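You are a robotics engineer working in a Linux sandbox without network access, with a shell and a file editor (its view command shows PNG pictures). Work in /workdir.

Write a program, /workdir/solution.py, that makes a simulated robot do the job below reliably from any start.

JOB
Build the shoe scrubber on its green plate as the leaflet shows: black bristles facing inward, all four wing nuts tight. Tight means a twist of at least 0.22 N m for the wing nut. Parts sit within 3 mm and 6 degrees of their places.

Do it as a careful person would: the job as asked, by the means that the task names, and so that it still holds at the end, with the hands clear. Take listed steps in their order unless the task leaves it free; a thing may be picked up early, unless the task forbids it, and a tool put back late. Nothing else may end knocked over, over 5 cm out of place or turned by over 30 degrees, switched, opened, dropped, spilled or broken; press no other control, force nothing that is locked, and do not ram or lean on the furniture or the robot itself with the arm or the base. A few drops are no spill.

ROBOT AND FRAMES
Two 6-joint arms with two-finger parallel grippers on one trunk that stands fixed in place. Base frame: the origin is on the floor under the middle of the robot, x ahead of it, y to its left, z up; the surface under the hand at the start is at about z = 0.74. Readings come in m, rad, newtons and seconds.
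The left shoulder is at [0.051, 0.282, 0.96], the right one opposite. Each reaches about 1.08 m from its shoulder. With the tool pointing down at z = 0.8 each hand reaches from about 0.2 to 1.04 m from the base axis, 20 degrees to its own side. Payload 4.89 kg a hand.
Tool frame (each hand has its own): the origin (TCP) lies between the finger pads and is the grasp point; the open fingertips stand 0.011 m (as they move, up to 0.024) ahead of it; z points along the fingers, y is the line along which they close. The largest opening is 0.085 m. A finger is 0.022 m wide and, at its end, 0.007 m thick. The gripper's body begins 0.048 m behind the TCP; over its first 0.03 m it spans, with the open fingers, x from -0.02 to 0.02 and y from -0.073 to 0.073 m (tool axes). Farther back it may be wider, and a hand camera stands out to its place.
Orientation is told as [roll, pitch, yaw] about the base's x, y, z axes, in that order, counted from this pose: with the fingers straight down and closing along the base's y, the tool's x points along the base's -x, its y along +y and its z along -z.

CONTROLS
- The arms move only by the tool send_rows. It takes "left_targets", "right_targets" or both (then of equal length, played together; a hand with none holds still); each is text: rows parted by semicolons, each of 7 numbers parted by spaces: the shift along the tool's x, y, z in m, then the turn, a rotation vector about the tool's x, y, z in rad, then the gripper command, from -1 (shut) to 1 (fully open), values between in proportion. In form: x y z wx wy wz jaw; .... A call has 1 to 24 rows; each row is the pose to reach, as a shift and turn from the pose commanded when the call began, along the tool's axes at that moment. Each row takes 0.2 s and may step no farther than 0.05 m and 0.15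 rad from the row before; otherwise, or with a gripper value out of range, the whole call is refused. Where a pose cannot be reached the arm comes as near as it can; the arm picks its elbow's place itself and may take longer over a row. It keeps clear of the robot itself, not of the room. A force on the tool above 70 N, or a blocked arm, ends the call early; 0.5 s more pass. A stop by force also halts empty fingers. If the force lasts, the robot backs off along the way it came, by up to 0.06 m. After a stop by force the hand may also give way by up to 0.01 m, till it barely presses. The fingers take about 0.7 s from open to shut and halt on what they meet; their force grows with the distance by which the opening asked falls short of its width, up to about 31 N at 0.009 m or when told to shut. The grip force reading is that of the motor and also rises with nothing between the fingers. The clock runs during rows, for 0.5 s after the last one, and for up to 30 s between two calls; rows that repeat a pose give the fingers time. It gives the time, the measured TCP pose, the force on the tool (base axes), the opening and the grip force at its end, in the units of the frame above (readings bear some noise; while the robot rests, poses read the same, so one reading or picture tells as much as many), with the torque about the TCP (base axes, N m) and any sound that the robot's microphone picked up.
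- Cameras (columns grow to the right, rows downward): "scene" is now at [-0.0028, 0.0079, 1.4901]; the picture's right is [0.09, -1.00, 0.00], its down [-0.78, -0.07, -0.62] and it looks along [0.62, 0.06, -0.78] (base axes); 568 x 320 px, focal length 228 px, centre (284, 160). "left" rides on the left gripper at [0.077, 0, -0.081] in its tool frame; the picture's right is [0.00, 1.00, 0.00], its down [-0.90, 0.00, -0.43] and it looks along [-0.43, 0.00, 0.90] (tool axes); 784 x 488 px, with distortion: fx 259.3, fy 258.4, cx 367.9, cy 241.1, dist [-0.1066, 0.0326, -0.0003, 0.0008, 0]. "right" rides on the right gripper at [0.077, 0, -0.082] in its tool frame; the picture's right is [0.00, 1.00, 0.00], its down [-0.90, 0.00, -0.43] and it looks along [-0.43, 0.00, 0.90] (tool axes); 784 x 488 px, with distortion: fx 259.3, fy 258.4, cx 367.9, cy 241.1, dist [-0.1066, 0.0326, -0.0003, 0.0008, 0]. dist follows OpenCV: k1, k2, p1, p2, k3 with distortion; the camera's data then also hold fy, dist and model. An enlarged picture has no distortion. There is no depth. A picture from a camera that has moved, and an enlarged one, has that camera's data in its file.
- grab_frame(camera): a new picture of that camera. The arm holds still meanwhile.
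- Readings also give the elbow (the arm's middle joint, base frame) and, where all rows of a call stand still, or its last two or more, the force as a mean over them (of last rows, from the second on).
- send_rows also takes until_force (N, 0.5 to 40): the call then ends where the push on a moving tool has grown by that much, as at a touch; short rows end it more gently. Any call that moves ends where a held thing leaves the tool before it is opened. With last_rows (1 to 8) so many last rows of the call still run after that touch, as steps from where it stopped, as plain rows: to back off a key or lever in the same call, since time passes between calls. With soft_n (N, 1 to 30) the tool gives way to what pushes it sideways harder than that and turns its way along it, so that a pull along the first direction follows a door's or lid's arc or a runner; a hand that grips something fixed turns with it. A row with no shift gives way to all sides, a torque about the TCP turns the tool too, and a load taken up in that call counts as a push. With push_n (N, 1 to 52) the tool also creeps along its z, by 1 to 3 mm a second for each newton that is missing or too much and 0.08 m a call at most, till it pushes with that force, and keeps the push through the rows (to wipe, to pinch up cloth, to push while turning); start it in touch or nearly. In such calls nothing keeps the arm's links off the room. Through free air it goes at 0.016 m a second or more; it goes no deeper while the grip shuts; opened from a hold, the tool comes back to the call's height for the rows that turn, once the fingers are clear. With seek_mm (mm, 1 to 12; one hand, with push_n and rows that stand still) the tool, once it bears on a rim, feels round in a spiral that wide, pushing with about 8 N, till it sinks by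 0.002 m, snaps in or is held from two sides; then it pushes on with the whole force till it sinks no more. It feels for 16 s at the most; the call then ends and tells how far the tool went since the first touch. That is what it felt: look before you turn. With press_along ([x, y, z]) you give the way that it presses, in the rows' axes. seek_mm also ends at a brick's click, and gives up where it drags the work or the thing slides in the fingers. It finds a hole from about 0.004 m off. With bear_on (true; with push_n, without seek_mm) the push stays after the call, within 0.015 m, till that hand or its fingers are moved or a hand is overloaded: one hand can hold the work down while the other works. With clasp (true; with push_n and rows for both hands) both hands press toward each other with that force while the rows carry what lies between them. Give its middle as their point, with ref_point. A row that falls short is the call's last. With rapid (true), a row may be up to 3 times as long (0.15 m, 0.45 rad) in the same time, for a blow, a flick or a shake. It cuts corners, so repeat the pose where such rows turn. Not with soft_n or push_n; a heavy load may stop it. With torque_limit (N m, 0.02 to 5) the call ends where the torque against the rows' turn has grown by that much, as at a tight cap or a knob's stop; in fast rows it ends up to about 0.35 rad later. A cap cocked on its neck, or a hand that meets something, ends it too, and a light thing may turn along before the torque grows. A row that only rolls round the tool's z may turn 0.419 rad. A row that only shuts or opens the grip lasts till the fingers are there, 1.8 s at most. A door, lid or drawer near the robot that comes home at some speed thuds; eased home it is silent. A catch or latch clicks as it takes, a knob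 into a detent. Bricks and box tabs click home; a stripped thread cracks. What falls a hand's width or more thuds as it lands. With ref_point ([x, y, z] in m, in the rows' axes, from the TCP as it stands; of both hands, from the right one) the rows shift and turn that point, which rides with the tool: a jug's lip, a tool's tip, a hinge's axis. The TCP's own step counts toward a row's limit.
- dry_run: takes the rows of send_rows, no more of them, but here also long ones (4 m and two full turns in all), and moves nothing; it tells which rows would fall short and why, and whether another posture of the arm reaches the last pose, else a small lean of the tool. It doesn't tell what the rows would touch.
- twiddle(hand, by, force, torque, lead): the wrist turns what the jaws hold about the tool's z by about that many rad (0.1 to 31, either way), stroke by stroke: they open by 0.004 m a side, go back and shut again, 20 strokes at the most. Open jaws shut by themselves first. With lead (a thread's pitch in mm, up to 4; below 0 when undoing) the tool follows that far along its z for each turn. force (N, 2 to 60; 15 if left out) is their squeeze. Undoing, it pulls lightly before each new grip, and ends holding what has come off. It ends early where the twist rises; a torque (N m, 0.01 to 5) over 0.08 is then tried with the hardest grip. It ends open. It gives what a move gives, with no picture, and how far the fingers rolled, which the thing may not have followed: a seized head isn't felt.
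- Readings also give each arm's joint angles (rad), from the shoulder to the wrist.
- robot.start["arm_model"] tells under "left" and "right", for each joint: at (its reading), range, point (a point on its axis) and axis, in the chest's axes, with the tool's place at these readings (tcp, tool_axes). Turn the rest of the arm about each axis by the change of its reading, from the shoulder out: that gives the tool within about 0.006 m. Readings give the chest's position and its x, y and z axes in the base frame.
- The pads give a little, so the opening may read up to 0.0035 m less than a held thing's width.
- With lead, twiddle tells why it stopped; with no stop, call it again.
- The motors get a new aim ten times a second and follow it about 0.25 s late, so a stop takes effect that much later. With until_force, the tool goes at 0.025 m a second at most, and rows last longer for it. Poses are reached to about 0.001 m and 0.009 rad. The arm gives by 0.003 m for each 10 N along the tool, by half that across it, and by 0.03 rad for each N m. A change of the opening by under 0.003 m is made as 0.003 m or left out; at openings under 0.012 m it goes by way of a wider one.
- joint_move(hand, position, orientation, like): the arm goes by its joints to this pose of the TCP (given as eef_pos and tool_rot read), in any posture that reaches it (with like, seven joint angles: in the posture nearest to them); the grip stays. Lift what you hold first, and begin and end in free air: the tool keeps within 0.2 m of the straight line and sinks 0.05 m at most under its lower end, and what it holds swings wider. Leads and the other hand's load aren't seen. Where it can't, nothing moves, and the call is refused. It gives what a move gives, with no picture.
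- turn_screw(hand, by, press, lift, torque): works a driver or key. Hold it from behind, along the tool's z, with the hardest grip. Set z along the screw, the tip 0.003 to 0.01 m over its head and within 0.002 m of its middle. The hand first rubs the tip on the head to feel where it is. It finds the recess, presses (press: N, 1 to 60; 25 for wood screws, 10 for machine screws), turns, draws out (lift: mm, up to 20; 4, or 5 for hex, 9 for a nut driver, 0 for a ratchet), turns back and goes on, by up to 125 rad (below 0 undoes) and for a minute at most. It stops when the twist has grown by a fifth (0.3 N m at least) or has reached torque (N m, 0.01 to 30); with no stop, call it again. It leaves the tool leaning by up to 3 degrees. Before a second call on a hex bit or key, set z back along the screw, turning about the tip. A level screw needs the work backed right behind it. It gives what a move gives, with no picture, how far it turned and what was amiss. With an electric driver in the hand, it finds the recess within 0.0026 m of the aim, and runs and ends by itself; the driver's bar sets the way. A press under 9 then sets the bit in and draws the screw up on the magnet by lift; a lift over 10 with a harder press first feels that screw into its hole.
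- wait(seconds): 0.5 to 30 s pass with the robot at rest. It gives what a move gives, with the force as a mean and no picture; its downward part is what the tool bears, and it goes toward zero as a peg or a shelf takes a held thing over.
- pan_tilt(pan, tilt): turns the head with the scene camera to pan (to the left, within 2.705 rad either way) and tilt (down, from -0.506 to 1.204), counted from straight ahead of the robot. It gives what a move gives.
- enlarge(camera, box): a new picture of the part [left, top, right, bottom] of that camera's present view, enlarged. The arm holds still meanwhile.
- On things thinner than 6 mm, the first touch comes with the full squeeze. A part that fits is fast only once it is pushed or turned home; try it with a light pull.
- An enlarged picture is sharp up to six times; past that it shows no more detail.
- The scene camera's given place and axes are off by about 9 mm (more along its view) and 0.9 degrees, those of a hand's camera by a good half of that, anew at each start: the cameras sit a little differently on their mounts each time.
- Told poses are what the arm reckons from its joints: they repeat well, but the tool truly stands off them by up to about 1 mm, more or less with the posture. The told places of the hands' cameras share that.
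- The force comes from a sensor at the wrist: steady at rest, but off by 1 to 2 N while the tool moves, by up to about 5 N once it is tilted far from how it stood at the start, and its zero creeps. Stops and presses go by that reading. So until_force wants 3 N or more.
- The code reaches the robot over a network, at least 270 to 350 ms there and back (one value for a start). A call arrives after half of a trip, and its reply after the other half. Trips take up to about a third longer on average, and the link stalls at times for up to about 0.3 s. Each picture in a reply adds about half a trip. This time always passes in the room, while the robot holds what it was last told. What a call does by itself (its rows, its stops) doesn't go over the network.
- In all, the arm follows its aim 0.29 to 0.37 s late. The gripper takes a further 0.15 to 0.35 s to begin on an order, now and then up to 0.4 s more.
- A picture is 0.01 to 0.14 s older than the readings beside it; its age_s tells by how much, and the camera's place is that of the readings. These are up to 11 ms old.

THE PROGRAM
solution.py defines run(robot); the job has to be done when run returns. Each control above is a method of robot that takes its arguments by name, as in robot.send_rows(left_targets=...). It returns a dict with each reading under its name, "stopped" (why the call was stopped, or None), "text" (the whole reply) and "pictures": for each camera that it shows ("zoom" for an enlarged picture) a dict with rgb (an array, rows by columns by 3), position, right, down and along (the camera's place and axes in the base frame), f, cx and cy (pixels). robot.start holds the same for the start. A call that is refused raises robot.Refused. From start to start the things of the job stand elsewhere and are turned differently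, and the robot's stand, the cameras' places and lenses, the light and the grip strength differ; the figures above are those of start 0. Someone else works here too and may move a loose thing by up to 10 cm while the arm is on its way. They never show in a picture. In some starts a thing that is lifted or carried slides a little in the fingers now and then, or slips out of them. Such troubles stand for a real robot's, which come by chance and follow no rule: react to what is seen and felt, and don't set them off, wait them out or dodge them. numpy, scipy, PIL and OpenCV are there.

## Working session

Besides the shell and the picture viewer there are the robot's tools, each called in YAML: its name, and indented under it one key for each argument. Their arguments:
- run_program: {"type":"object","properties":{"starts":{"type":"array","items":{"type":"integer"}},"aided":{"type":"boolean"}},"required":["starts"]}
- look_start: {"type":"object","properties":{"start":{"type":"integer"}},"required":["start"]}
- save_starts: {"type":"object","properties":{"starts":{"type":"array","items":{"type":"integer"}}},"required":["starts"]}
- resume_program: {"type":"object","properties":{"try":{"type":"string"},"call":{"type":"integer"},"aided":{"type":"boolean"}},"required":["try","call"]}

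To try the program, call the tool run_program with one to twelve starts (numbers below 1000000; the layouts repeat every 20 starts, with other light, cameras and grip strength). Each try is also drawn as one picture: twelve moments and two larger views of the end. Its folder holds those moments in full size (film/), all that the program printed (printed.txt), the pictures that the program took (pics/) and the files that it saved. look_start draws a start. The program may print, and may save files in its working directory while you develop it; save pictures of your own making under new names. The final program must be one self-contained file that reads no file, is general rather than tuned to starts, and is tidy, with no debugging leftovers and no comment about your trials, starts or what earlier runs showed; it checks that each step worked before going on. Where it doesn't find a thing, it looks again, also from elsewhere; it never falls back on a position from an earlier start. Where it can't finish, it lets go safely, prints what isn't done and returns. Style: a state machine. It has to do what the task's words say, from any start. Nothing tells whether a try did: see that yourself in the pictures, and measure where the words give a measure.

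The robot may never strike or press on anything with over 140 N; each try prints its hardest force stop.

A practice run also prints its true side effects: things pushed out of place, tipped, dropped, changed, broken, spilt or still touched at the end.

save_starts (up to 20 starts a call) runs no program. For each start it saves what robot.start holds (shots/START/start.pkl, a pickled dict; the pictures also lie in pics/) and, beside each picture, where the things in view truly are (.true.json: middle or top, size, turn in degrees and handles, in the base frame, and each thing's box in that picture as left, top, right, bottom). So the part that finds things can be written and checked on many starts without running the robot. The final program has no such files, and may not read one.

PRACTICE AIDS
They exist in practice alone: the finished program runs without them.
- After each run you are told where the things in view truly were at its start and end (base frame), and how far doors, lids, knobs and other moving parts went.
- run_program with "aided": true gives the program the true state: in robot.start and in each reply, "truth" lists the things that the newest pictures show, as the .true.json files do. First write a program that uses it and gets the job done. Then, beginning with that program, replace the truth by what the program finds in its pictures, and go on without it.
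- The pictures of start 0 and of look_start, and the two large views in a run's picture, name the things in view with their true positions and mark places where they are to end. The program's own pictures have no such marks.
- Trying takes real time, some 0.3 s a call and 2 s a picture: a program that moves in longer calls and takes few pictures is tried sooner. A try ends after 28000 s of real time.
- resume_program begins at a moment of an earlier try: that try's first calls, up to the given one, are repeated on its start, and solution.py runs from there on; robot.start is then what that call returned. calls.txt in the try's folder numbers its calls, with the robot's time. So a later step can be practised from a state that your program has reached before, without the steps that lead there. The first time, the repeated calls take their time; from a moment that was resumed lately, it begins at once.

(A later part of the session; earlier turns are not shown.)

View /workdir/pics/a.png

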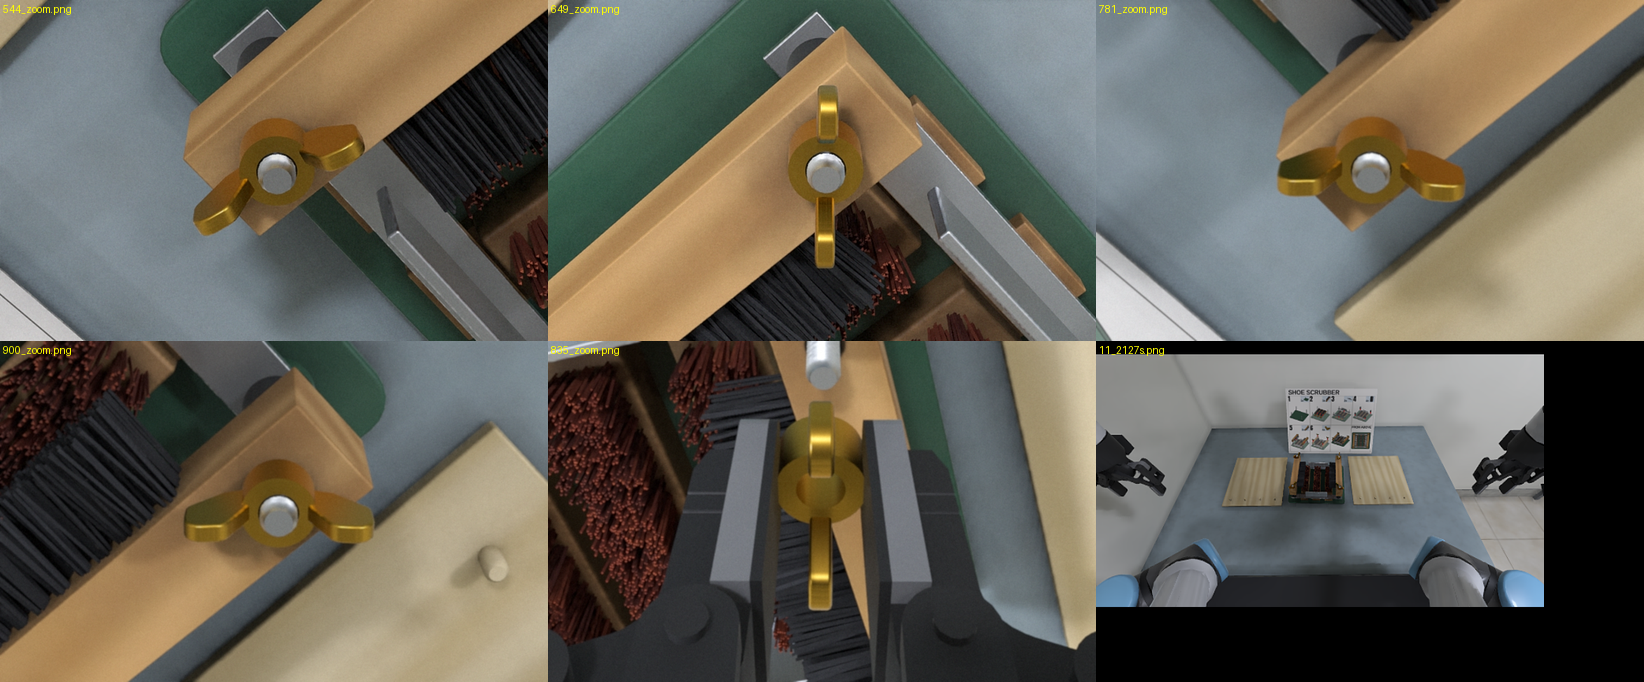

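run_program:
  starts: [128,129,130,131,132,133,134,135,136]

```text
start 128: the program ran to its end; ended at 4020 s after 1547 calls; force stops 0; side effects: none; picture: runs/031_start128/film.png
truly, at the start (base frame, m): green scrubber plate middle [0.658, 0.005, 0.789], turned -84.0 degrees; red bottom brush middle [0.722, 0.182, 0.769], turned -90.0 degrees; red bottom brush middle [0.722, 0.246, 0.769], turned -90.0 degrees; red bottom brush middle [0.743, 0.337, 0.769], turned -89.0 degrees; scraper bar middle [0.72, 0.38, 0.766], turned 0.0 degrees; black side brush middle [0.722, -0.18, 0.764], turned -90.0 degrees; scraper bar middle [0.711, -0.389, 0.766], turned 33.0 degrees; black side brush middle [0.722, -0.27, 0.764], turned -90.0 degrees; spacer sleeve middle [0.534, 0.241, 0.749], turned 86.0 degrees; spacer sleeve middle [0.53, 0.31, 0.749], turned -87.0 degrees; spacer sleeve middle [0.44, 0.356, 0.755], turned -113.0 degrees; spacer sleeve middle [0.389, 0.203, 0.755], turned 20.0 degrees; wing nut middle [0.529, -0.206, 0.748], turned 2.0 degrees; wing nut middle [0.5, -0.254, 0.748], turned -121.0 degrees; wing nut middle [0.517, -0.428, 0.748], turned -17.0 degrees; wing nut middle [0.581, -0.391, 0.757], turned 172.0 degrees
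truly, at the end (base frame, m): green scrubber plate middle [0.658, 0.005, 0.789], turned -84.0 degrees; red bottom brush middle [0.664, -0.045, 0.77], turned -84.0 degrees; red bottom brush middle [0.653, 0.055, 0.77], turned -84.0 degrees; red bottom brush middle [0.658, 0.005, 0.77], turned -83.0 degrees; scraper bar middle [0.575, -0.004, 0.775], turned -84.0 degrees; black side brush middle [0.667, -0.074, 0.807], turned 96.0 degrees; scraper bar middle [0.74, 0.013, 0.775], turned 96.0 degrees; black side brush middle [0.65, 0.084, 0.807], turned -84.0 degrees; spacer sleeve middle [0.586, -0.096, 0.777], turned 58.0 degrees; spacer sleeve middle [0.751, -0.078, 0.777], turned -77.0 degrees; spacer sleeve middle [0.566, 0.088, 0.777], turned -151.0 degrees; spacer sleeve middle [0.731, 0.106, 0.777], turned 25.0 degrees; wing nut middle [0.731, 0.106, 0.833], turned 146.0 degrees; wing nut middle [0.495, -0.251, 0.747], turned -114.0 degrees; wing nut middle [0.751, -0.079, 0.833], turned 177.0 degrees; wing nut middle [0.566, 0.088, 0.833], turned -47.0 degrees
red brush built in
red brush built in
red brush built in
scraper bar built in
scraper bar built in
sleeve built in
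sleeve built in
sleeve built in
sleeve built in
side brush built in
insert: the side brush does not go home
side brush built in
pick: the wing nut has moved
wing nut built in
wing nut built in
wing nut built in
choose: no wing nut is in sight
choose: no wing nut is in sight
choose: no wing nut is in sight
choose: no wing nut is in sight
choose: no wing nut is in sight
choose: no wing nut is in sight
choose: no wing nut is in sight
choose: no wing nut is in sight
choose: no wing nut is in sight
choose: no wing nut is in sight
choose: no wing nut is in sight
choose: no wing nut is in sight
choose: no wing nut is in sight
choose: no wing nut is in sight
choose: no wing nut is in sight
choose: no wing nut is in sight
choose: no wing nut is in sight
choose: no wing nut is in sight
choose: no wing nut is in sight
choose: no wing nut is in sight
choose: no wing nut is in sight
choose: no wing nut is in sight
choose: no wing nut is in sight
choose: no wing nut is in sight
choose: no wing nut is in sight
choose: no wing nut is in sight
choose: no wing nut is in sight
choose: no wing nut is in sight
Not done: wing nut

start 129: the program ran to its end; ended at 2175 s after 882 calls; force stops 0; side effects: none; picture: runs/031_start129/film.png
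truly, at the start (base frame, m): green scrubber plate middle [0.731, 0.067, 0.789], turned -1.0 degrees; red bottom brush middle [0.772, 0.232, 0.769], turned -90.0 degrees; red bottom brush middle [0.772, 0.296, 0.769], turned -90.0 degrees; red bottom brush middle [0.772, 0.36, 0.769], turned -90.0 degrees; scraper bar middle [0.77, 0.43, 0.766], turned 0.0 degrees; black side brush middle [0.772, -0.13, 0.764], turned -90.0 degrees; scraper bar middle [0.869, -0.339, 0.766], turned 34.0 degrees; black side brush middle [0.772, -0.22, 0.764], turned -90.0 degrees; spacer sleeve middle [0.631, 0.274, 0.764], turned 102.0 degrees; spacer sleeve middle [0.5, 0.43, 0.755], turned -83.0 degrees; spacer sleeve middle [0.467, 0.255, 0.755], turned -175.0 degrees; spacer sleeve middle [0.556, 0.322, 0.755], turned -67.0 degrees; wing nut middle [0.618, -0.358, 0.748], turned 9.0 degrees; wing nut middle [0.556, -0.293, 0.748], turned 168.0 degrees; wing nut middle [0.546, -0.117, 0.748], turned 166.0 degrees; wing nut middle [0.614, -0.274, 0.757], turned 54.0 degrees
truly, at the end (base frame, m): green scrubber plate middle [0.731, 0.067, 0.789], turned -1.0 degrees; red bottom brush middle [0.73, 0.067, 0.77], turned 179.0 degrees; red bottom brush middle [0.681, 0.068, 0.77], turned 179.0 degrees; red bottom brush middle [0.781, 0.066, 0.77], turned 179.0 degrees; scraper bar middle [0.733, 0.151, 0.775], turned -1.0 degrees; black side brush middle [0.81, 0.066, 0.807], turned 179.0 degrees; scraper bar middle [0.729, -0.016, 0.775], turned -1.0 degrees; black side brush middle [0.651, 0.069, 0.807], turned -1.0 degrees; spacer sleeve middle [0.64, 0.152, 0.777], turned 87.0 degrees; spacer sleeve middle [0.825, 0.148, 0.777], turned -116.0 degrees; spacer sleeve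 middle [0.823, -0.017, 0.777], turned 169.0 degrees; spacer sleeve middle [0.636, -0.014, 0.777], turned -98.0 degrees; wing nut middle [0.822, -0.018, 0.833], turned -132.0 degrees; wing nut middle [0.639, 0.152, 0.833], turned -40.0 degrees; wing nut middle [0.636, -0.014, 0.833], turned 3.0 degrees; wing nut middle [0.825, 0.148, 0.833], turned -178.0 degrees
red brush built in
red brush built in
red brush built in
scraper bar built in
scraper bar built in
sleeve built in
sleeve built in
sleeve built in
sleeve built in
side brush built in
side brush built in
wing nut built in
wing nut built in
wing nut built in
tighten: the jaws have lost the wing nut
inspect: the wing nut is not where it was
wing nut built in
The shoe scrubber is built.

start 130: the program ran to its end; ended at 2013 s after 804 calls; force stops 0; side effects: none; picture: runs/031_start130/film.png
truly, at the start (base frame, m): green scrubber plate middle [0.698, 0.042, 0.789], turned -90.0 degrees; red bottom brush middle [0.722, 0.232, 0.769], turned -90.0 degrees; red bottom brush middle [0.722, 0.296, 0.769], turned -90.0 degrees; red bottom brush middle [0.722, 0.36, 0.769], turned -90.0 degrees; scraper bar middle [0.752, 0.458, 0.766], turned 158.0 degrees; black side brush middle [0.722, -0.13, 0.764], turned -90.0 degrees; scraper bar middle [0.72, -0.32, 0.766], turned 0.0 degrees; black side brush middle [0.722, -0.22, 0.764], turned -90.0 degrees; spacer sleeve middle [0.507, 0.259, 0.755], turned 143.0 degrees; spacer sleeve middle [0.575, 0.41, 0.764], turned 132.0 degrees; spacer sleeve middle [0.383, 0.354, 0.755], turned 54.0 degrees; spacer sleeve middle [0.531, 0.352, 0.749], turned 93.0 degrees; wing nut middle [0.522, -0.295, 0.748], turned -115.0 degrees; wing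 nut middle [0.499, -0.149, 0.748], turned -121.0 degrees; wing nut middle [0.586, -0.387, 0.748], turned -141.0 degrees; wing nut middle [0.554, -0.137, 0.757], turned 93.0 degrees
truly, at the end (base frame, m): green scrubber plate middle [0.698, 0.042, 0.789], turned -90.0 degrees; red bottom brush middle [0.699, -0.008, 0.77], turned -90.0 degrees; red bottom brush middle [0.698, 0.092, 0.77], turned -90.0 degrees; red bottom brush middle [0.699, 0.042, 0.77], turned -90.0 degrees; scraper bar middle [0.781, 0.042, 0.775], turned 90.0 degrees; black side brush middle [0.698, -0.037, 0.807], turned 90.0 degrees; scraper bar middle [0.616, 0.042, 0.775], turned 90.0 degrees; black side brush middle [0.698, 0.122, 0.807], turned -90.0 degrees; spacer sleeve middle [0.781, 0.135, 0.777], turned 128.0 degrees; spacer sleeve middle [0.615, 0.134, 0.777], turned 73.0 degrees; spacer sleeve middle [0.615, -0.052, 0.777], turned 8.0 degrees; spacer sleeve middle [0.782, -0.051, 0.777], turned 157.0 degrees; wing nut middle [0.782, -0.051, 0.833], turned -129.0 degrees; wing nut middle [0.615, 0.135, 0.833], turned -37.0 degrees; wing nut middle [0.781, 0.135, 0.833], turned -43.0 degrees; wing nut middle [0.616, -0.051, 0.833], turned -103.0 degrees
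red brush built in
red brush built in
red brush built in
scraper bar built in
scraper bar built in
sleeve built in
sleeve built in
sleeve built in
sleeve built in
side brush built in
side brush built in
wing nut built in
wing nut built in
wing nut built in
inspect: the wing nut is not where it was
wing nut built in
The shoe scrubber is built.

start 131: the program ran to its end; ended at 2225 s after 887 calls; force stops 0; side effects: none; picture: runs/031_start131/film.png
truly, at the start (base frame, m): green scrubber plate middle [0.757, -0.008, 0.789], turned -179.0 degrees; red bottom brush middle [0.801, 0.156, 0.769], turned -100.0 degrees; red bottom brush middle [0.771, 0.237, 0.769], turned -91.0 degrees; red bottom brush middle [0.773, 0.301, 0.769], turned -91.0 degrees; scraper bar middle [0.844, 0.392, 0.766], turned -162.0 degrees; black side brush middle [0.772, -0.179, 0.764], turned -90.0 degrees; scraper bar middle [0.8, -0.357, 0.766], turned 161.0 degrees; black side brush middle [0.772, -0.269, 0.764], turned -90.0 degrees; spacer sleeve middle [0.618, 0.37, 0.764], turned 179.0 degrees; spacer sleeve middle [0.504, 0.198, 0.755], turned -57.0 degrees; spacer sleeve middle [0.585, 0.221, 0.749], turned 93.0 degrees; spacer sleeve middle [0.496, 0.26, 0.755], turned 92.0 degrees; wing nut middle [0.562, -0.253, 0.748], turned -87.0 degrees; wing nut middle [0.62, -0.189, 0.757], turned 18.0 degrees; wing nut middle [0.606, -0.43, 0.748], turned -90.0 degrees; wing nut middle [0.572, -0.374, 0.748], turned 66.0 degrees
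truly, at the end (base frame, m): green scrubber plate middle [0.757, -0.008, 0.789], turned -179.0 degrees; red bottom brush middle [0.756, -0.009, 0.77], turned -179.0 degrees; red bottom brush middle [0.806, -0.008, 0.77], turned -179.0 degrees; red bottom brush middle [0.706, -0.01, 0.77], turned -179.0 degrees; scraper bar middle [0.754, 0.075, 0.775], turned -178.0 degrees; black side brush middle [0.678, -0.009, 0.807], turned 1.0 degrees; scraper bar middle [0.759, -0.091, 0.775], turned -179.0 degrees; black side brush middle [0.836, -0.007, 0.807], turned -179.0 degrees; spacer sleeve middle [0.662, 0.072, 0.777], turned 165.0 degrees; spacer sleeve middle [0.848, 0.076, 0.777], turned -71.0 degrees; spacer sleeve middle [0.851, -0.089, 0.777], turned 69.0 degrees; spacer sleeve middle [0.666, -0.094, 0.777], turned 63.0 degrees; wing nut middle [0.666, -0.093, 0.833], turned -10.0 degrees; wing nut middle [0.662, 0.073, 0.833], turned -131.0 degrees; wing nut middle [0.851, -0.089, 0.833], turned 80.0 degrees; wing nut middle [0.848, 0.077, 0.833], turned -95.0 degrees
calibrate: the views of the plate do not agree
red brush built in
red brush built in
red brush built in
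scraper bar built in
scraper bar built in
sleeve built in
sleeve built in
sleeve built in
sleeve built in
pick: the side brush has moved
side brush built in
side brush built in
wing nut built in
wing nut built in
wing nut built in
wing nut built in
The shoe scrubber is built.

start 132: the program ran to its end; ended at 2338 s after 963 calls; force stops 0; side effects: none; picture: runs/031_start132/film.png
truly, at the start (base frame, m): green scrubber plate middle [0.687, 0.051, 0.789], turned -91.0 degrees; red bottom brush middle [0.724, 0.233, 0.769], turned -89.0 degrees; red bottom brush middle [0.723, 0.297, 0.769], turned -89.0 degrees; red bottom brush middle [0.722, 0.361, 0.769], turned -89.0 degrees; scraper bar middle [0.607, 0.493, 0.746], turned -178.0 degrees; black side brush middle [0.722, -0.13, 0.764], turned -90.0 degrees; scraper bar middle [0.766, -0.317, 0.766], turned 163.0 degrees; black side brush middle [0.722, -0.22, 0.764], turned -90.0 degrees; spacer sleeve middle [0.396, 0.23, 0.755], turned 65.0 degrees; spacer sleeve middle [0.579, 0.386, 0.764], turned -43.0 degrees; spacer sleeve middle [0.576, 0.337, 0.764], turned 98.0 degrees; spacer sleeve middle [0.476, 0.375, 0.755], turned 166.0 degrees; wing nut middle [0.534, -0.117, 0.747], turned -43.0 degrees; wing nut middle [0.49, -0.178, 0.748], turned -30.0 degrees; wing nut middle [0.564, -0.21, 0.757], turned 107.0 degrees; wing nut middle [0.564, -0.374, 0.748], turned 53.0 degrees
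truly, at the end (base frame, m): green scrubber plate middle [0.687, 0.051, 0.789], turned -91.0 degrees; red bottom brush middle [0.687, 0.051, 0.77], turned -91.0 degrees; red bottom brush middle [0.688, 0.101, 0.77], turned -91.0 degrees; red bottom brush middle [0.686, 0.001, 0.77], turned -91.0 degrees; scraper bar middle [0.77, 0.05, 0.775], turned 89.0 degrees; black side brush middle [0.686, -0.029, 0.807], turned 89.0 degrees; scraper bar middle [0.604, 0.052, 0.775], turned -91.0 degrees; black side brush middle [0.688, 0.13, 0.807], turned -91.0 degrees; spacer sleeve middle [0.769, -0.043, 0.777], turned 48.0 degrees; spacer sleeve middle [0.771, 0.143, 0.777], turned -75.0 degrees; spacer sleeve middle [0.605, 0.145, 0.777], turned 54.0 degrees; spacer sleeve middle [0.603, -0.041, 0.777], turned 128.0 degrees; wing nut middle [0.605, 0.145, 0.833], turned 140.0 degrees; wing nut middle [0.769, -0.043, 0.833], turned 77.0 degrees; wing nut middle [0.771, 0.143, 0.833], turned 77.0 degrees; wing nut middle [0.603, -0.041, 0.833], turned 12.0 degrees
red brush built in
red brush built in
red brush built in
scraper bar built in
pick: the arm fell short
scraper bar built in
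sleeve built in
sleeve built in
sleeve built in
sleeve built in
side brush built in
side brush built in
wing nut built in
wing nut built in
set_down: stopped in row 24 (right hand): the held thing left the tool; the commanded pose is now the measured one
wing nut built in
choose: no wing nut is in sight
choose: no wing nut is in sight
wing nut built in
The shoe scrubber is built.

start 133: the program ran to its end; ended at 2186 s after 888 calls; force stops 0; side effects: none; picture: runs/031_start133/film.png
truly, at the start (base frame, m): green scrubber plate middle [0.702, 0.144, 0.789], turned -89.0 degrees; red bottom brush middle [0.756, 0.312, 0.769], turned -85.0 degrees; red bottom brush middle [0.722, 0.396, 0.769], turned -90.0 degrees; red bottom brush middle [0.722, 0.46, 0.769], turned -90.0 degrees; scraper bar middle [0.816, 0.544, 0.766], turned -9.0 degrees; black side brush middle [0.722, -0.03, 0.764], turned -90.0 degrees; scraper bar middle [0.645, -0.21, 0.766], turned 170.0 degrees; black side brush middle [0.722, -0.12, 0.764], turned -90.0 degrees; spacer sleeve middle [0.492, 0.496, 0.755], turned 176.0 degrees; spacer sleeve middle [0.456, 0.456, 0.755], turned -171.0 degrees; spacer sleeve middle [0.525, 0.41, 0.749], turned -76.0 degrees; spacer sleeve middle [0.58, 0.44, 0.764], turned 6.0 degrees; wing nut middle [0.486, 0.005, 0.748], turned -178.0 degrees; wing nut middle [0.521, -0.119, 0.748], turned -64.0 degrees; wing nut middle [0.578, -0.069, 0.757], turned 94.0 degrees; wing nut middle [0.575, -0.266, 0.748], turned 169.0 degrees
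truly, at the end (base frame, m): green scrubber plate middle [0.702, 0.144, 0.789], turned -89.0 degrees; red bottom brush middle [0.703, 0.094, 0.77], turned -89.0 degrees; red bottom brush middle [0.702, 0.144, 0.77], turned -89.0 degrees; red bottom brush middle [0.702, 0.194, 0.77], turned -89.0 degrees; scraper bar middle [0.619, 0.143, 0.775], turned -89.0 degrees; black side brush middle [0.701, 0.224, 0.807], turned -89.0 degrees; scraper bar middle [0.785, 0.145, 0.775], turned 91.0 degrees; black side brush middle [0.704, 0.064, 0.807], turned 91.0 degrees; spacer sleeve middle [0.783, 0.239, 0.777], turned 147.0 degrees; spacer sleeve middle [0.618, 0.236, 0.777], turned 160.0 degrees; spacer sleeve middle [0.787, 0.052, 0.777], turned -21.0 degrees; spacer sleeve middle [0.621, 0.049, 0.777], turned -67.0 degrees; wing nut middle [0.621, 0.049, 0.833], turned 124.0 degrees; wing nut middle [0.787, 0.053, 0.833], turned -101.0 degrees; wing nut middle [0.617, 0.235, 0.833], turned -95.0 degrees; wing nut middle [0.783, 0.239, 0.833], turned 45.0 degrees
red brush built in
red brush built in
red brush built in
scraper bar built in
scraper bar built in
sleeve built in
sleeve built in
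sleeve built in
pick: the sleeve has moved
sleeve built in
side brush built in
side brush built in
wing nut built in
wing nut built in
wing nut built in
inspect: the wing nut is not where it was
wing nut built in
The shoe scrubber is built.

start 134: the program ran to its end; ended at 1842 s after 759 calls; force stops 0; side effects: none; picture: runs/031_start134/film.png
truly, at the start (base frame, m): green scrubber plate middle [0.588, 0.0, 0.789], turned -92.0 degrees; red bottom brush middle [0.622, 0.182, 0.769], turned -90.0 degrees; red bottom brush middle [0.622, 0.246, 0.769], turned -90.0 degrees; red bottom brush middle [0.622, 0.31, 0.769], turned -90.0 degrees; scraper bar middle [0.562, 0.386, 0.766], turned -1.0 degrees; black side brush middle [0.622, -0.179, 0.764], turned -90.0 degrees; scraper bar middle [0.648, -0.385, 0.766], turned -16.0 degrees; black side brush middle [0.622, -0.269, 0.764], turned -90.0 degrees; spacer sleeve middle [0.494, 0.325, 0.764], turned 27.0 degrees; spacer sleeve middle [0.309, 0.182, 0.755], turned 21.0 degrees; spacer sleeve middle [0.367, 0.195, 0.755], turned -140.0 degrees; spacer sleeve middle [0.471, 0.263, 0.764], turned 40.0 degrees; wing nut middle [0.486, -0.227, 0.757], turned -28.0 degrees; wing nut middle [0.48, -0.417, 0.748], turned -4.0 degrees; wing nut middle [0.395, -0.214, 0.748], turned 68.0 degrees; wing nut middle [0.422, -0.302, 0.748], turned -156.0 degrees
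truly, at the end (base frame, m): green scrubber plate middle [0.588, -0.001, 0.789], turned -92.0 degrees; red bottom brush middle [0.587, -0.051, 0.77], turned -92.0 degrees; red bottom brush middle [0.589, 0.049, 0.77], turned -92.0 degrees; red bottom brush middle [0.588, -0.001, 0.77], turned -92.0 degrees; scraper bar middle [0.671, -0.004, 0.775], turned -92.0 degrees; black side brush middle [0.586, -0.08, 0.807], turned 88.0 degrees; scraper bar middle [0.505, 0.002, 0.775], turned 88.0 degrees; black side brush middle [0.591, 0.079, 0.807], turned -92.0 degrees; spacer sleeve middle [0.674, 0.089, 0.777], turned -19.0 degrees; spacer sleeve middle [0.668, -0.096, 0.777], turned -11.0 degrees; spacer sleeve middle [0.509, 0.095, 0.777], turned -142.0 degrees; spacer sleeve middle [0.502, -0.091, 0.777], turned 37.0 degrees; wing nut middle [0.674, 0.09, 0.833], turned -45.0 degrees; wing nut middle [0.668, -0.096, 0.833], turned -134.0 degrees; wing nut middle [0.502, -0.091, 0.833], turned -1.0 degrees; wing nut middle [0.508, 0.095, 0.833], turned -133.0 degrees
red brush built in
red brush built in
red brush built in
scraper bar built in
scraper bar built in
sleeve built in
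sleeve built in
sleeve built in
sleeve built in
side brush built in
side brush built in
wing nut built in
wing nut built in
wing nut built in
wing nut built in
The shoe scrubber is built.

start 135: the program ran to its end; ended at 1935 s after 786 calls; force stops 0; side effects: none; picture: runs/031_start135/film.png
truly, at the start (base frame, m): green scrubber plate middle [0.661, 0.002, 0.789], turned -86.0 degrees; red bottom brush middle [0.724, 0.186, 0.769], turned -91.0 degrees; red bottom brush middle [0.725, 0.25, 0.769], turned -91.0 degrees; red bottom brush middle [0.726, 0.314, 0.769], turned -91.0 degrees; scraper bar middle [0.598, 0.418, 0.765], turned -155.0 degrees; black side brush middle [0.722, -0.179, 0.764], turned -90.0 degrees; scraper bar middle [0.72, -0.37, 0.766], turned 0.0 degrees; black side brush middle [0.741, -0.285, 0.764], turned 86.0 degrees; spacer sleeve middle [0.445, 0.213, 0.755], turned -69.0 degrees; spacer sleeve middle [0.598, 0.328, 0.764], turned 115.0 degrees; spacer sleeve middle [0.511, 0.209, 0.755], turned 129.0 degrees; spacer sleeve middle [0.543, 0.321, 0.755], turned 172.0 degrees; wing nut middle [0.505, -0.301, 0.748], turned 115.0 degrees; wing nut middle [0.487, -0.146, 0.748], turned -104.0 degrees; wing nut middle [0.546, -0.193, 0.748], turned 37.0 degrees; wing nut middle [0.571, -0.288, 0.757], turned -170.0 degrees
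truly, at the end (base frame, m): green scrubber plate middle [0.661, 0.002, 0.789], turned -86.0 degrees; red bottom brush middle [0.658, 0.052, 0.77], turned -86.0 degrees; red bottom brush middle [0.666, -0.048, 0.77], turned -86.0 degrees; red bottom brush middle [0.662, 0.002, 0.77], turned -86.0 degrees; scraper bar middle [0.744, 0.007, 0.775], turned 94.0 degrees; black side brush middle [0.656, 0.082, 0.807], turned -86.0 degrees; scraper bar middle [0.579, -0.004, 0.775], turned 94.0 degrees; black side brush middle [0.667, -0.077, 0.807], turned 94.0 degrees; spacer sleeve middle [0.751, -0.085, 0.777], turned -80.0 degrees; spacer sleeve middle [0.573, 0.089, 0.777], turned 76.0 degrees; spacer sleeve middle [0.738, 0.101, 0.777], turned 119.0 degrees; spacer sleeve middle [0.585, -0.097, 0.777], turned 130.0 degrees; wing nut middle [0.751, -0.085, 0.833], turned 85.0 degrees; wing nut middle [0.585, -0.096, 0.833], turned 82.0 degrees; wing nut middle [0.572, 0.089, 0.833], turned -51.0 degrees; wing nut middle [0.738, 0.101, 0.833], turned -38.0 degrees
red brush built in
red brush built in
red brush built in
scraper bar built in
scraper bar built in
sleeve built in
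sleeve built in
sleeve built in
sleeve built in
side brush built in
side brush built in
wing nut built in
wing nut built in
wing nut built in
wing nut built in
The shoe scrubber is built.

start 136: the program ran to its end; ended at 4272 s after 1785 calls; force stops 1, the hardest at 70 N; side effects: none; picture: runs/031_start136/film.png
truly, at the start (base frame, m): green scrubber plate middle [0.602, 0.053, 0.789], turned -93.0 degrees; red bottom brush middle [0.628, 0.237, 0.769], turned -89.0 degrees; red bottom brush middle [0.626, 0.301, 0.769], turned -89.0 degrees; red bottom brush middle [0.624, 0.365, 0.769], turned -89.0 degrees; scraper bar middle [0.676, 0.446, 0.766], turned 8.0 degrees; black side brush middle [0.622, -0.13, 0.764], turned -90.0 degrees; scraper bar middle [0.62, -0.32, 0.766], turned 0.0 degrees; black side brush middle [0.697, -0.23, 0.764], turned -101.0 degrees; spacer sleeve middle [0.465, 0.4, 0.764], turned 152.0 degrees; spacer sleeve middle [0.281, 0.261, 0.755], turned 12.0 degrees; spacer sleeve middle [0.435, 0.336, 0.749], turned 100.0 degrees; spacer sleeve middle [0.41, 0.251, 0.755], turned 151.0 degrees; wing nut middle [0.386, -0.236, 0.748], turned -13.0 degrees; wing nut middle [0.388, -0.32, 0.748], turned 69.0 degrees; wing nut middle [0.431, -0.344, 0.748], turned -88.0 degrees; wing nut middle [0.47, -0.152, 0.757], turned -85.0 degrees
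truly, at the end (base frame, m): green scrubber plate middle [0.601, 0.053, 0.789], turned -93.0 degrees; red bottom brush middle [0.599, 0.003, 0.77], turned -93.0 degrees; red bottom brush middle [0.601, 0.053, 0.77], turned -93.0 degrees; red bottom brush middle [0.605, 0.102, 0.77], turned -93.0 degrees; scraper bar middle [0.684, 0.048, 0.775], turned -93.0 degrees; black side brush middle [0.596, -0.026, 0.807], turned 87.0 degrees; scraper bar middle [0.519, 0.057, 0.775], turned 87.0 degrees; black side brush middle [0.606, 0.132, 0.807], turned -93.0 degrees; spacer sleeve middle [0.689, 0.141, 0.777], turned 119.0 degrees; spacer sleeve middle [0.513, -0.036, 0.777], turned -9.0 degrees; spacer sleeve middle [0.68, -0.044, 0.777], turned 64.0 degrees; spacer sleeve middle [0.524, 0.15, 0.777], turned 143.0 degrees; wing nut middle [0.514, -0.036, 0.833], turned 120.0 degrees; wing nut middle [0.689, 0.141, 0.833], turned 48.0 degrees; wing nut middle [0.679, -0.044, 0.833], turned -133.0 degrees; wing nut middle [0.523, 0.15, 0.833], turned -45.0 degrees
red brush built in
red brush built in
red brush built in
scraper bar built in
scraper bar built in
sleeve built in
sleeve built in
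sleeve built in
sleeve built in
side brush built in
side brush built in
wing nut built in
pick: the jaws did not shut on the wing nut as they should
pick: the jaws did not shut on the wing nut as they should
pick: the jaws did not shut on the wing nut as they should
wing nut built in
pick: the jaws did not shut on the wing nut as they should
pick: the jaws did not shut on the wing nut as they should
pick: the jaws did not shut on the wing nut as they should
pick: the jaws did not shut on the wing nut as they should
pick: the jaws did not shut on the wing nut as they should
pick: the jaws did not shut on the wing nut as they should
pick: the jaws did not shut on the wing nut as they should
pick: the jaws did not shut on the wing nut as they should
wing nut built in
pick: the jaws did not shut on the wing nut as they should
pick: the jaws did not shut on the wing nut as they should
pick: the jaws did not shut on the wing nut as they should
pick: the jaws did not shut on the wing nut as they should
pick: the jaws did not shut on the wing nut as they should
pick: the jaws did not shut on the wing nut as they should
pick: the jaws did not shut on the wing nut as they should
pick: the jaws did not shut on the wing nut as they should
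pick: the jaws did not shut on the wing nut as they should
pick: the jaws did not shut on the wing nut as they should
verify: the wing nut is not home
pick: the jaws did not shut on the wing nut as they should
tighten: the jaws have lost the wing nut
pick: the jaws did not shut on the wing nut as they should
wing nut built in
The shoe scrubber is built.
```

```bash
cd /workdir; ls runs/031_start128/pics | grep png | wc -l; ls runs/031_start128/pics | grep png | tail -30 | tr '\n' ' '; cat dev/p2b_find.py
```

```text
435
745_zoom.png 750_zoom.png 756_zoom.png 765_zoom.png 768_zoom.png 778_zoom.png 782_zoom.png 788_zoom.png 795_zoom.png 803_zoom.png 806_zoom.png 810_zoom.png 817_zoom.png 818_zoom.png 819_zoom.png 881_zoom.png 885_zoom.png 888_zoom.png 893_zoom.png 901_zoom.png 910_zoom.png 913_zoom.png 917_zoom.png 923_zoom.png 924_zoom.png 925_zoom.png 988_zoom.png 995_zoom.png 997_zoom.png 999_zoom.png 

# ---------------------------------------------------------------- finding things

class Thing:
    def __init__(self, kind, pose):
        self.kind, self.shape, self.pose = kind, SHAPES[kind], pose
        self.failures, self.doubted = 0, False

    @property
    def middle(self):
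        return apply(self.pose, self.shape.middle)

    @property
    def corners(self):
        return apply(self.pose, self.shape.corners)


def screens_of(things, but=None):
    return [(thing.shape, thing.pose) for thing in things if thing is not but and thing.kind != 'tray']


def top_of(things, places):
    """The height of the table or of the highest of the things at each place."""
    tops = np.full(len(places), TABLE)
    for thing in things:
        for prism in thing.shape.prisms:
            corners = apply(thing.pose, np.vstack([prism.low, prism.high]))[:, :2]
            near = np.all((places[:, :2] > corners.min(0)) & (places[:, :2] < corners.max(0)), 1)
            enter, leave = prism.span(apply(inverse(thing.pose), places[near] * (1, 1, 0)), thing.pose[2:3, :3])
            tops[near] = np.maximum(tops[near], np.where(enter < leave, leave, 0))
    return tops


# The ways a part can lie, as turns from upright. A nut on its side mostly rolls till a wing touches down.
NUT_ROLLS = (0.307, -0.307)
RESTS = {
    'red brush': [turn(a * PI / 2 * X) for a in range(4)],
    'side brush': [turn(a * PI / 2 * X) for a in range(4)],
    'scraper bar': [turn(a * X) for a in (0, 1.83, -1.83)],
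    'sleeve': [turn(a * PI / 2 * X) for a in range(2)],
    'wing nut': [np.eye(4), *(turn(PI / 2 * X) @ turn(a * Z) for a in (*NUT_ROLLS, 0)), turn(2.15 * X), turn(PI * X)],
}
# Small parts may also lean on an edge, at any angle.
ASKEW = {**RESTS, 'sleeve': [turn(a * PI / 12 * X) for a in range(12)],
         'wing nut': [turn(a * PI / 8 * X) @ turn(b * PI / 8 * Z) for a in range(9) for b in range(8)]}
TELLTALES = {'side brush': 'black', 'red brush': 'red', 'wing nut': 'brass', 'sleeve': 'black', 'scraper bar': 'steel'}
SMALL = ('sleeve', 'wing nut')


def resting(kind, rotation, place, level):
    """The pose of a thing, turned so, that touches a level with its middle over the place."""
    shape = SHAPES[kind]
    pose = rotation @ shift(-shape.middle)
    return shift(*place[:2], level - apply(pose, shape.corners)[:, 2].min()) @ pose


def rested(kind, pose):
    """The same pose, levelled where it is within the pictures' error of a way to rest."""
    middle = SHAPES[kind].middle
    if kind == 'sleeve':
        pose = pose @ about(middle, PI * X * (pose[2, 2] < 0))
        pose = pose @ turn(-np.arctan2(pose[2, 0], pose[2, 1]) * Z * (pose[2, 2] < 0.9))
    for rest in RESTS[kind]:
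        for up in (rest[2, :3], rest[2, :3] * (1, -1, 1)):
            if up @ pose[2, :3] > np.cos(0.035 if kind == 'scraper bar' else 0.06):
                return pose @ about(middle, np.cross(up, pose[2, :3]))
    return pose


def covered(shot, screens, grow):
    """The pixels that the hand and the known things take up."""
    mask = np.zeros(shot.rgb.shape[:2], np.uint8)
    for shape, pose in (*shot.screens, *screens):
        for prism in shape.prisms:
            pixels = np.clip(shot.project(apply(pose, np.vstack([prism.low, prism.high]))), -9000, 9000)
            cv2.fillConvexPoly(mask, cv2.convexHull(np.int32(pixels + 0.5)), 1)
    return cv2.dilate(mask, np.ones((2 * grow + 1,) * 2, np.uint8)) > 0


def blobs(kind, shot, masks, known):
    """Where patches of a kind's colour lie outside the masking things: place, direction and room for search."""
    shape, size = SHAPES[kind], shot.table_pixel
    mask = shot.masks[TELLTALES[kind]] & ~covered(shot, screens_of(masks), round(2.5 * MM / size))
    width = round((2 if kind == 'wing nut' else 7) * MM / size) | 1
    mask = cv2.morphologyEx(mask, cv2.MORPH_CLOSE, np.ones((5, 5)))
    mask = cv2.morphologyEx(mask, cv2.MORPH_OPEN, np.ones((width, width)))
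    least, most = {'wing nut': (80, 3000), 'sleeve': (120, 4000)}.get(kind, (1400, 20000))
    count, labels, stats, _ = cv2.connectedComponentsWithStats(mask)
    for k in range(1, count):
        if least < stats[k, 4] * (size / MM) ** 2 < most:
            pixels = np.argwhere(labels == k)[:, ::-1]
            ray = shot.on_level(np.tile(pixels.mean(0), (45, 1)), TABLE + np.arange(88, -1, -2)[:, None] * MM)
            level = ray[np.argmax(ray[:, 2] < top_of(known, ray) + MM), 2]
            points = shot.on_level(pixels, level + min(shape.middle[2], 0.02))
            spreads, axes = np.linalg.eigh(np.cov(points[:, :2].T))
            yield points.mean(0), np.arctan2(axes[1, 1], axes[0, 1]), np.sqrt(12 * spreads[::-1])


def streaks(shot, known):
    """Long straight edges beside grey that no known thing explains, told as blobs tells its patches."""
    busy = covered(shot, screens_of(known), 3)
    for tray in (thing for thing in known if thing.kind == 'tray'):
        rim = np.int32(shot.project(apply(tray.pose, tray.shape.prisms[0].high)))
        busy |= cv2.polylines(np.zeros(busy.shape, np.uint8), [np.clip(rim, -9000, 9000)], True, 1, 7) > 0
    grey = np.uint8(np.clip(128 + 250 * (shot.tones[..., 2] - np.median(shot.tones[..., 2])) / 2, 0, 255))
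    lines = cv2.createLineSegmentDetector().detect(grey)[0]
    plain = cv2.dilate(shot.masks['steel'] & ~shot.masks['table'], np.ones((5, 5)))
    for ends in () if lines is None else lines.reshape(-1, 2, 2):
        a, b = shot.on_level(ends, TABLE + 0.012)
        along = np.linspace(a, b, 20)
        if (0.04 < np.linalg.norm(b - a) < 0.225 and look_up(shot, busy, along).mean() < 0.4
                and look_up(shot, plain, along).mean() > 0.5):
            yield (a + b) / 2, np.arctan2(*(b - a)[1::-1]), np.array([np.linalg.norm(b - a), 0])


def settle(kind, pose, shots, screens, doubt=(0.004,) * 3 + (0.1,) * 3):
    """Fits a thing from a rough pose; returns its pose and how well the pictures bear it out (0 to 1)."""
    pose, share = fit(SHAPES[kind], pose, shots, doubt, screens=screens)
    return pose, share * likeness(SHAPES[kind], pose, shots, screens)[0]


def still_there(thing, shots, others):
    """Whether the pictures show a thing where it was, or do not show that place."""
    pose, quality = settle(thing.kind, thing.pose, shots, screens_of(others))
    if quality > 0.55:
        thing.pose = rested(thing.kind, pose)
    return quality > 0.55 or likeness(thing.shape, thing.pose, shots, screens_of(others))[1] < 10


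def identify(kind, clue, shots, known, rests):
    """The likeliest pose of a thing that lies at a clue in one of these ways, and how well the pictures bear it out."""
    place, way, (length, breadth) = clue
    shape, screens = SHAPES[kind], screens_of(known)
    if kind in SMALL:
        yaws = np.arange(0, PI if kind == 'sleeve' else 2 * PI, PI / 12)
        reach = [np.arange(-r, r, 0.0015) for r in (max(0.009, v / 2 - 0.005) for v in (length, breadth))]
    else:
        yaws = way + (np.array([0, -0.025, 0.025]) if kind == 'scraper bar' else
                      np.array([0, -0.05, 0.05, -0.1, 0.1]) if length > 2.2 * breadth else np.arange(0, PI, 0.06))
        along = (0.23 - length) / 2 if kind == 'scraper bar' else 0.012 + abs(length - 0.135) / 2
        reach = [np.arange(-along, along, 0.0025), np.arange(-0.027, 0.027, 0.0015)]
    shifts = apply(turn(way * Z), grid(*reach, [0]))
    ends = place + np.outer([-1, 1], [np.cos(way), np.sin(way), 0]) * shape.radius
    shots = [shot for shot in shots if shot.sees(np.linspace(*ends, 5)).sum() > 1]
    if not shots:
        return None, 0
    best = max(shots, key=lambda shot: shot.sees(np.linspace(*ends, 9)).sum()
               - np.linalg.norm((place - shot.told[:3, 3])[:2]))
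    levels, counts = np.unique(top_of(known, place + shifts).round(3), return_counts=True)
    levels = levels[np.argsort(-counts)[:2]]
    poses = [resting(kind, turn(yaw * Z) @ rest, place, level) for level in levels
             for k, rest in enumerate(rests) for yaw in (yaws[:1] if (kind, k) == ('sleeve', 0) else yaws)]
    tries = [settle(kind, pose, shots, screens)
             for score, pose in search(shape, poses, shifts, best, 4 + len(poses) // 200) if score > 0.2]
    return max(tries, key=lambda pair: pair[1], default=(None, 0))


def examine(thing, shots, known):
    """A roughly known thing's pose from close views, and how well they bear it out."""
    kind, middle = thing.kind, thing.shape.middle
    size = {'scraper bar': (0.21, 0), 'sleeve': (0, 0), 'wing nut': (0, 0)}.get(kind, (0.135, 0))
    tries = [settle(kind, thing.pose @ about(middle, roll * X), shots, screens_of(known)) for roll in (0, 0.17, -0.17)]
    clue = thing.middle, np.arctan2(*thing.pose[1::-1, 0]), size
    tries.append(identify(kind, clue, shots, known, RESTS[kind]))
    if kind in SMALL and max(quality for _, quality in tries) < 0.7:
        tries.append(identify(kind, clue, shots, known, ASKEW[kind]))
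    tries = [(rested(kind, pose), quality) for pose, quality in tries if quality > 0]
    return max(tries, key=lambda pair: pair[1] + 0.04 * (pair[0][2, 2] > 0.9999), default=(thing.pose, 0))


MAP_X, MAP_Y = np.arange(0.1, 1.3, 0.004), np.arange(-0.8, 0.85, 0.004)


def top_view(shots, colours, level):
    """For each colour, a map of the level: 1 where the sharpest pictures show it, nan where none looks."""
    places, votes, total = grid(MAP_X, MAP_Y, [level]), 0, 0
    for shot in shots:
        weight = look_up(shot, ~covered(shot, (), 4), places) / shot.table_pixel ** 2
        votes = votes + weight * np.array([look_up(shot, shot.masks[name], places) for name in colours])
        total = total + weight
    return (votes / np.where(total > 0, total, np.nan)).reshape(len(colours), len(MAP_X), -1)


def find_boards(kind, shots, known=()):
    """The plates or trays that the pictures show as large patches of their colour, or where they were known to be."""
    shape, roughs, found = SHAPES[kind], [thing.pose for thing in known if thing.kind == kind], []
    mask = np.uint8(top_view(shots, [shape.prisms[0].colour], TABLE + 0.009)[0] > 0.45)
    mask = cv2.morphologyEx(cv2.morphologyEx(mask, cv2.MORPH_OPEN, np.ones((2, 2))), cv2.MORPH_CLOSE, np.ones((7, 7)))
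    for contour in cv2.findContours(mask, cv2.RETR_EXTERNAL, cv2.CHAIN_APPROX_SIMPLE)[0]:
        middle, sides, angle = cv2.minAreaRect(np.float32([(MAP_X[i], MAP_Y[j]) for j, i in contour[:, 0]]))
        for yaw, size in ((np.radians(angle), sides), (np.radians(angle + 90), sides[::-1])):
            if 0.18 < min(sides) and max(sides) < 0.36 and (kind == 'plate' or abs(np.cos(yaw)) > 0.7):
                rough = shift(*middle, TABLE) @ turn(((yaw + PI / 2) % PI - PI / 2) * Z)
                excess = np.array(size) / 2 - shape.corners.max(0)[:2]
                roughs += [rough @ shift(corner)
                           for corner in grid(*[(-v, v) if abs(v) > 0.005 else (0,) for v in excess], [0])]
    tries = [fit(shape, rough, shots, (0.01, 0.01, 2e-4, 1e-3, 1e-3, 0.05), reaches=(8, 6, 4, 2.5, 1.5, 1, 0.7))
             for rough in roughs]
    for pose, share in sorted(tries, key=lambda pair: -pair[1]):
        if share > 0.35 and all(gap(pose, thing.pose)[0] > 0.2 for thing in found):
            found.append(Thing(kind, pose))
    return found


def overlaps(thing, others):
    """Whether a thing would take up the same room as one of the others."""
    points = apply(thing.pose, thing.shape.faces[:, :3])
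    return any(other.shape.contains(apply(inverse(other.pose), points), 0.002).mean() > 0.25 for other in others
               if other.kind != 'tray' and np.linalg.norm(other.middle - thing.middle) < other.shape.radius + 0.02)


def find(kind, shots, known, doubted, allowed, most):
    """Up to so many further things of a kind, in places that are allowed; at last also askew or on other things.

    A match counts for less where a doubted thing was taken to be.
    """
    found, tried, guesses = [], [], []
    flat, askew = RESTS[kind], ASKEW[kind]
    rounds = [(False, flat, 0.7)] * 3 + [(False, askew, 0.7), (True, flat, 0.7), (True, askew, 0.55)]
    for everywhere, rests, least in rounds:
        masks = [thing for thing in known + found
                 if not everywhere or thing.kind == 'tray' or TELLTALES.get(thing.kind) == TELLTALES[kind]]
        clues = [clue for shot in shots for clue in (streaks(shot, masks) if kind == 'scraper bar'
                                                     else blobs(kind, shot, masks, known)) if allowed(clue[0])]
        for clue in sorted(clues, key=lambda clue: -clue[2][0]):
            if (any(np.linalg.norm(clue[0] - place) < 0.006 for place, ways in tried if ways is rests)
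                    or any(thing.shape.contains(apply(inverse(thing.pose), [clue[0]]), 0.012)[0]
                           for quality, thing in guesses if quality > 0.7 and thing not in found)):
                continue
            tried.append((clue[0], rests))
            pose, quality = identify(kind, clue, shots, known + found, rests)
            if quality > 0.55:
                guess = Thing(kind, rested(kind, pose))
                guesses.append((quality - 0.15 * overlaps(guess, doubted), guess))
        for quality, thing in sorted(guesses, key=lambda pair: -pair[0]):
            if len(found) < most and quality > least and not overlaps(thing, known + found):
                found.append(thing)
        if len(found) == most:
            break
    return found


def find_on_posts(seat, plate, shots, known):
    """A part that has slid down over the seat's pins or studs by itself, in a list; else an empty one."""
    shape, poses = SHAPES[seat.kind], seat.poses(plate)[:12 if seat.kind == 'wing nut' else 1]
    heights = np.outer(np.arange(0, seat.drop, 0.002), Z)
    tries = [settle(seat.kind, pose, shots, screens_of(known))
             for shot in shots for score, pose in search(shape, poses, heights, shot, 1) if score > 0.3]
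    pose, quality = max(tries, key=lambda pair: pair[1], default=(None, 0))
    return [Thing(seat.kind, pose)] if quality > 0.55 and not overlaps(Thing(seat.kind, pose), known[1:]) else []
```

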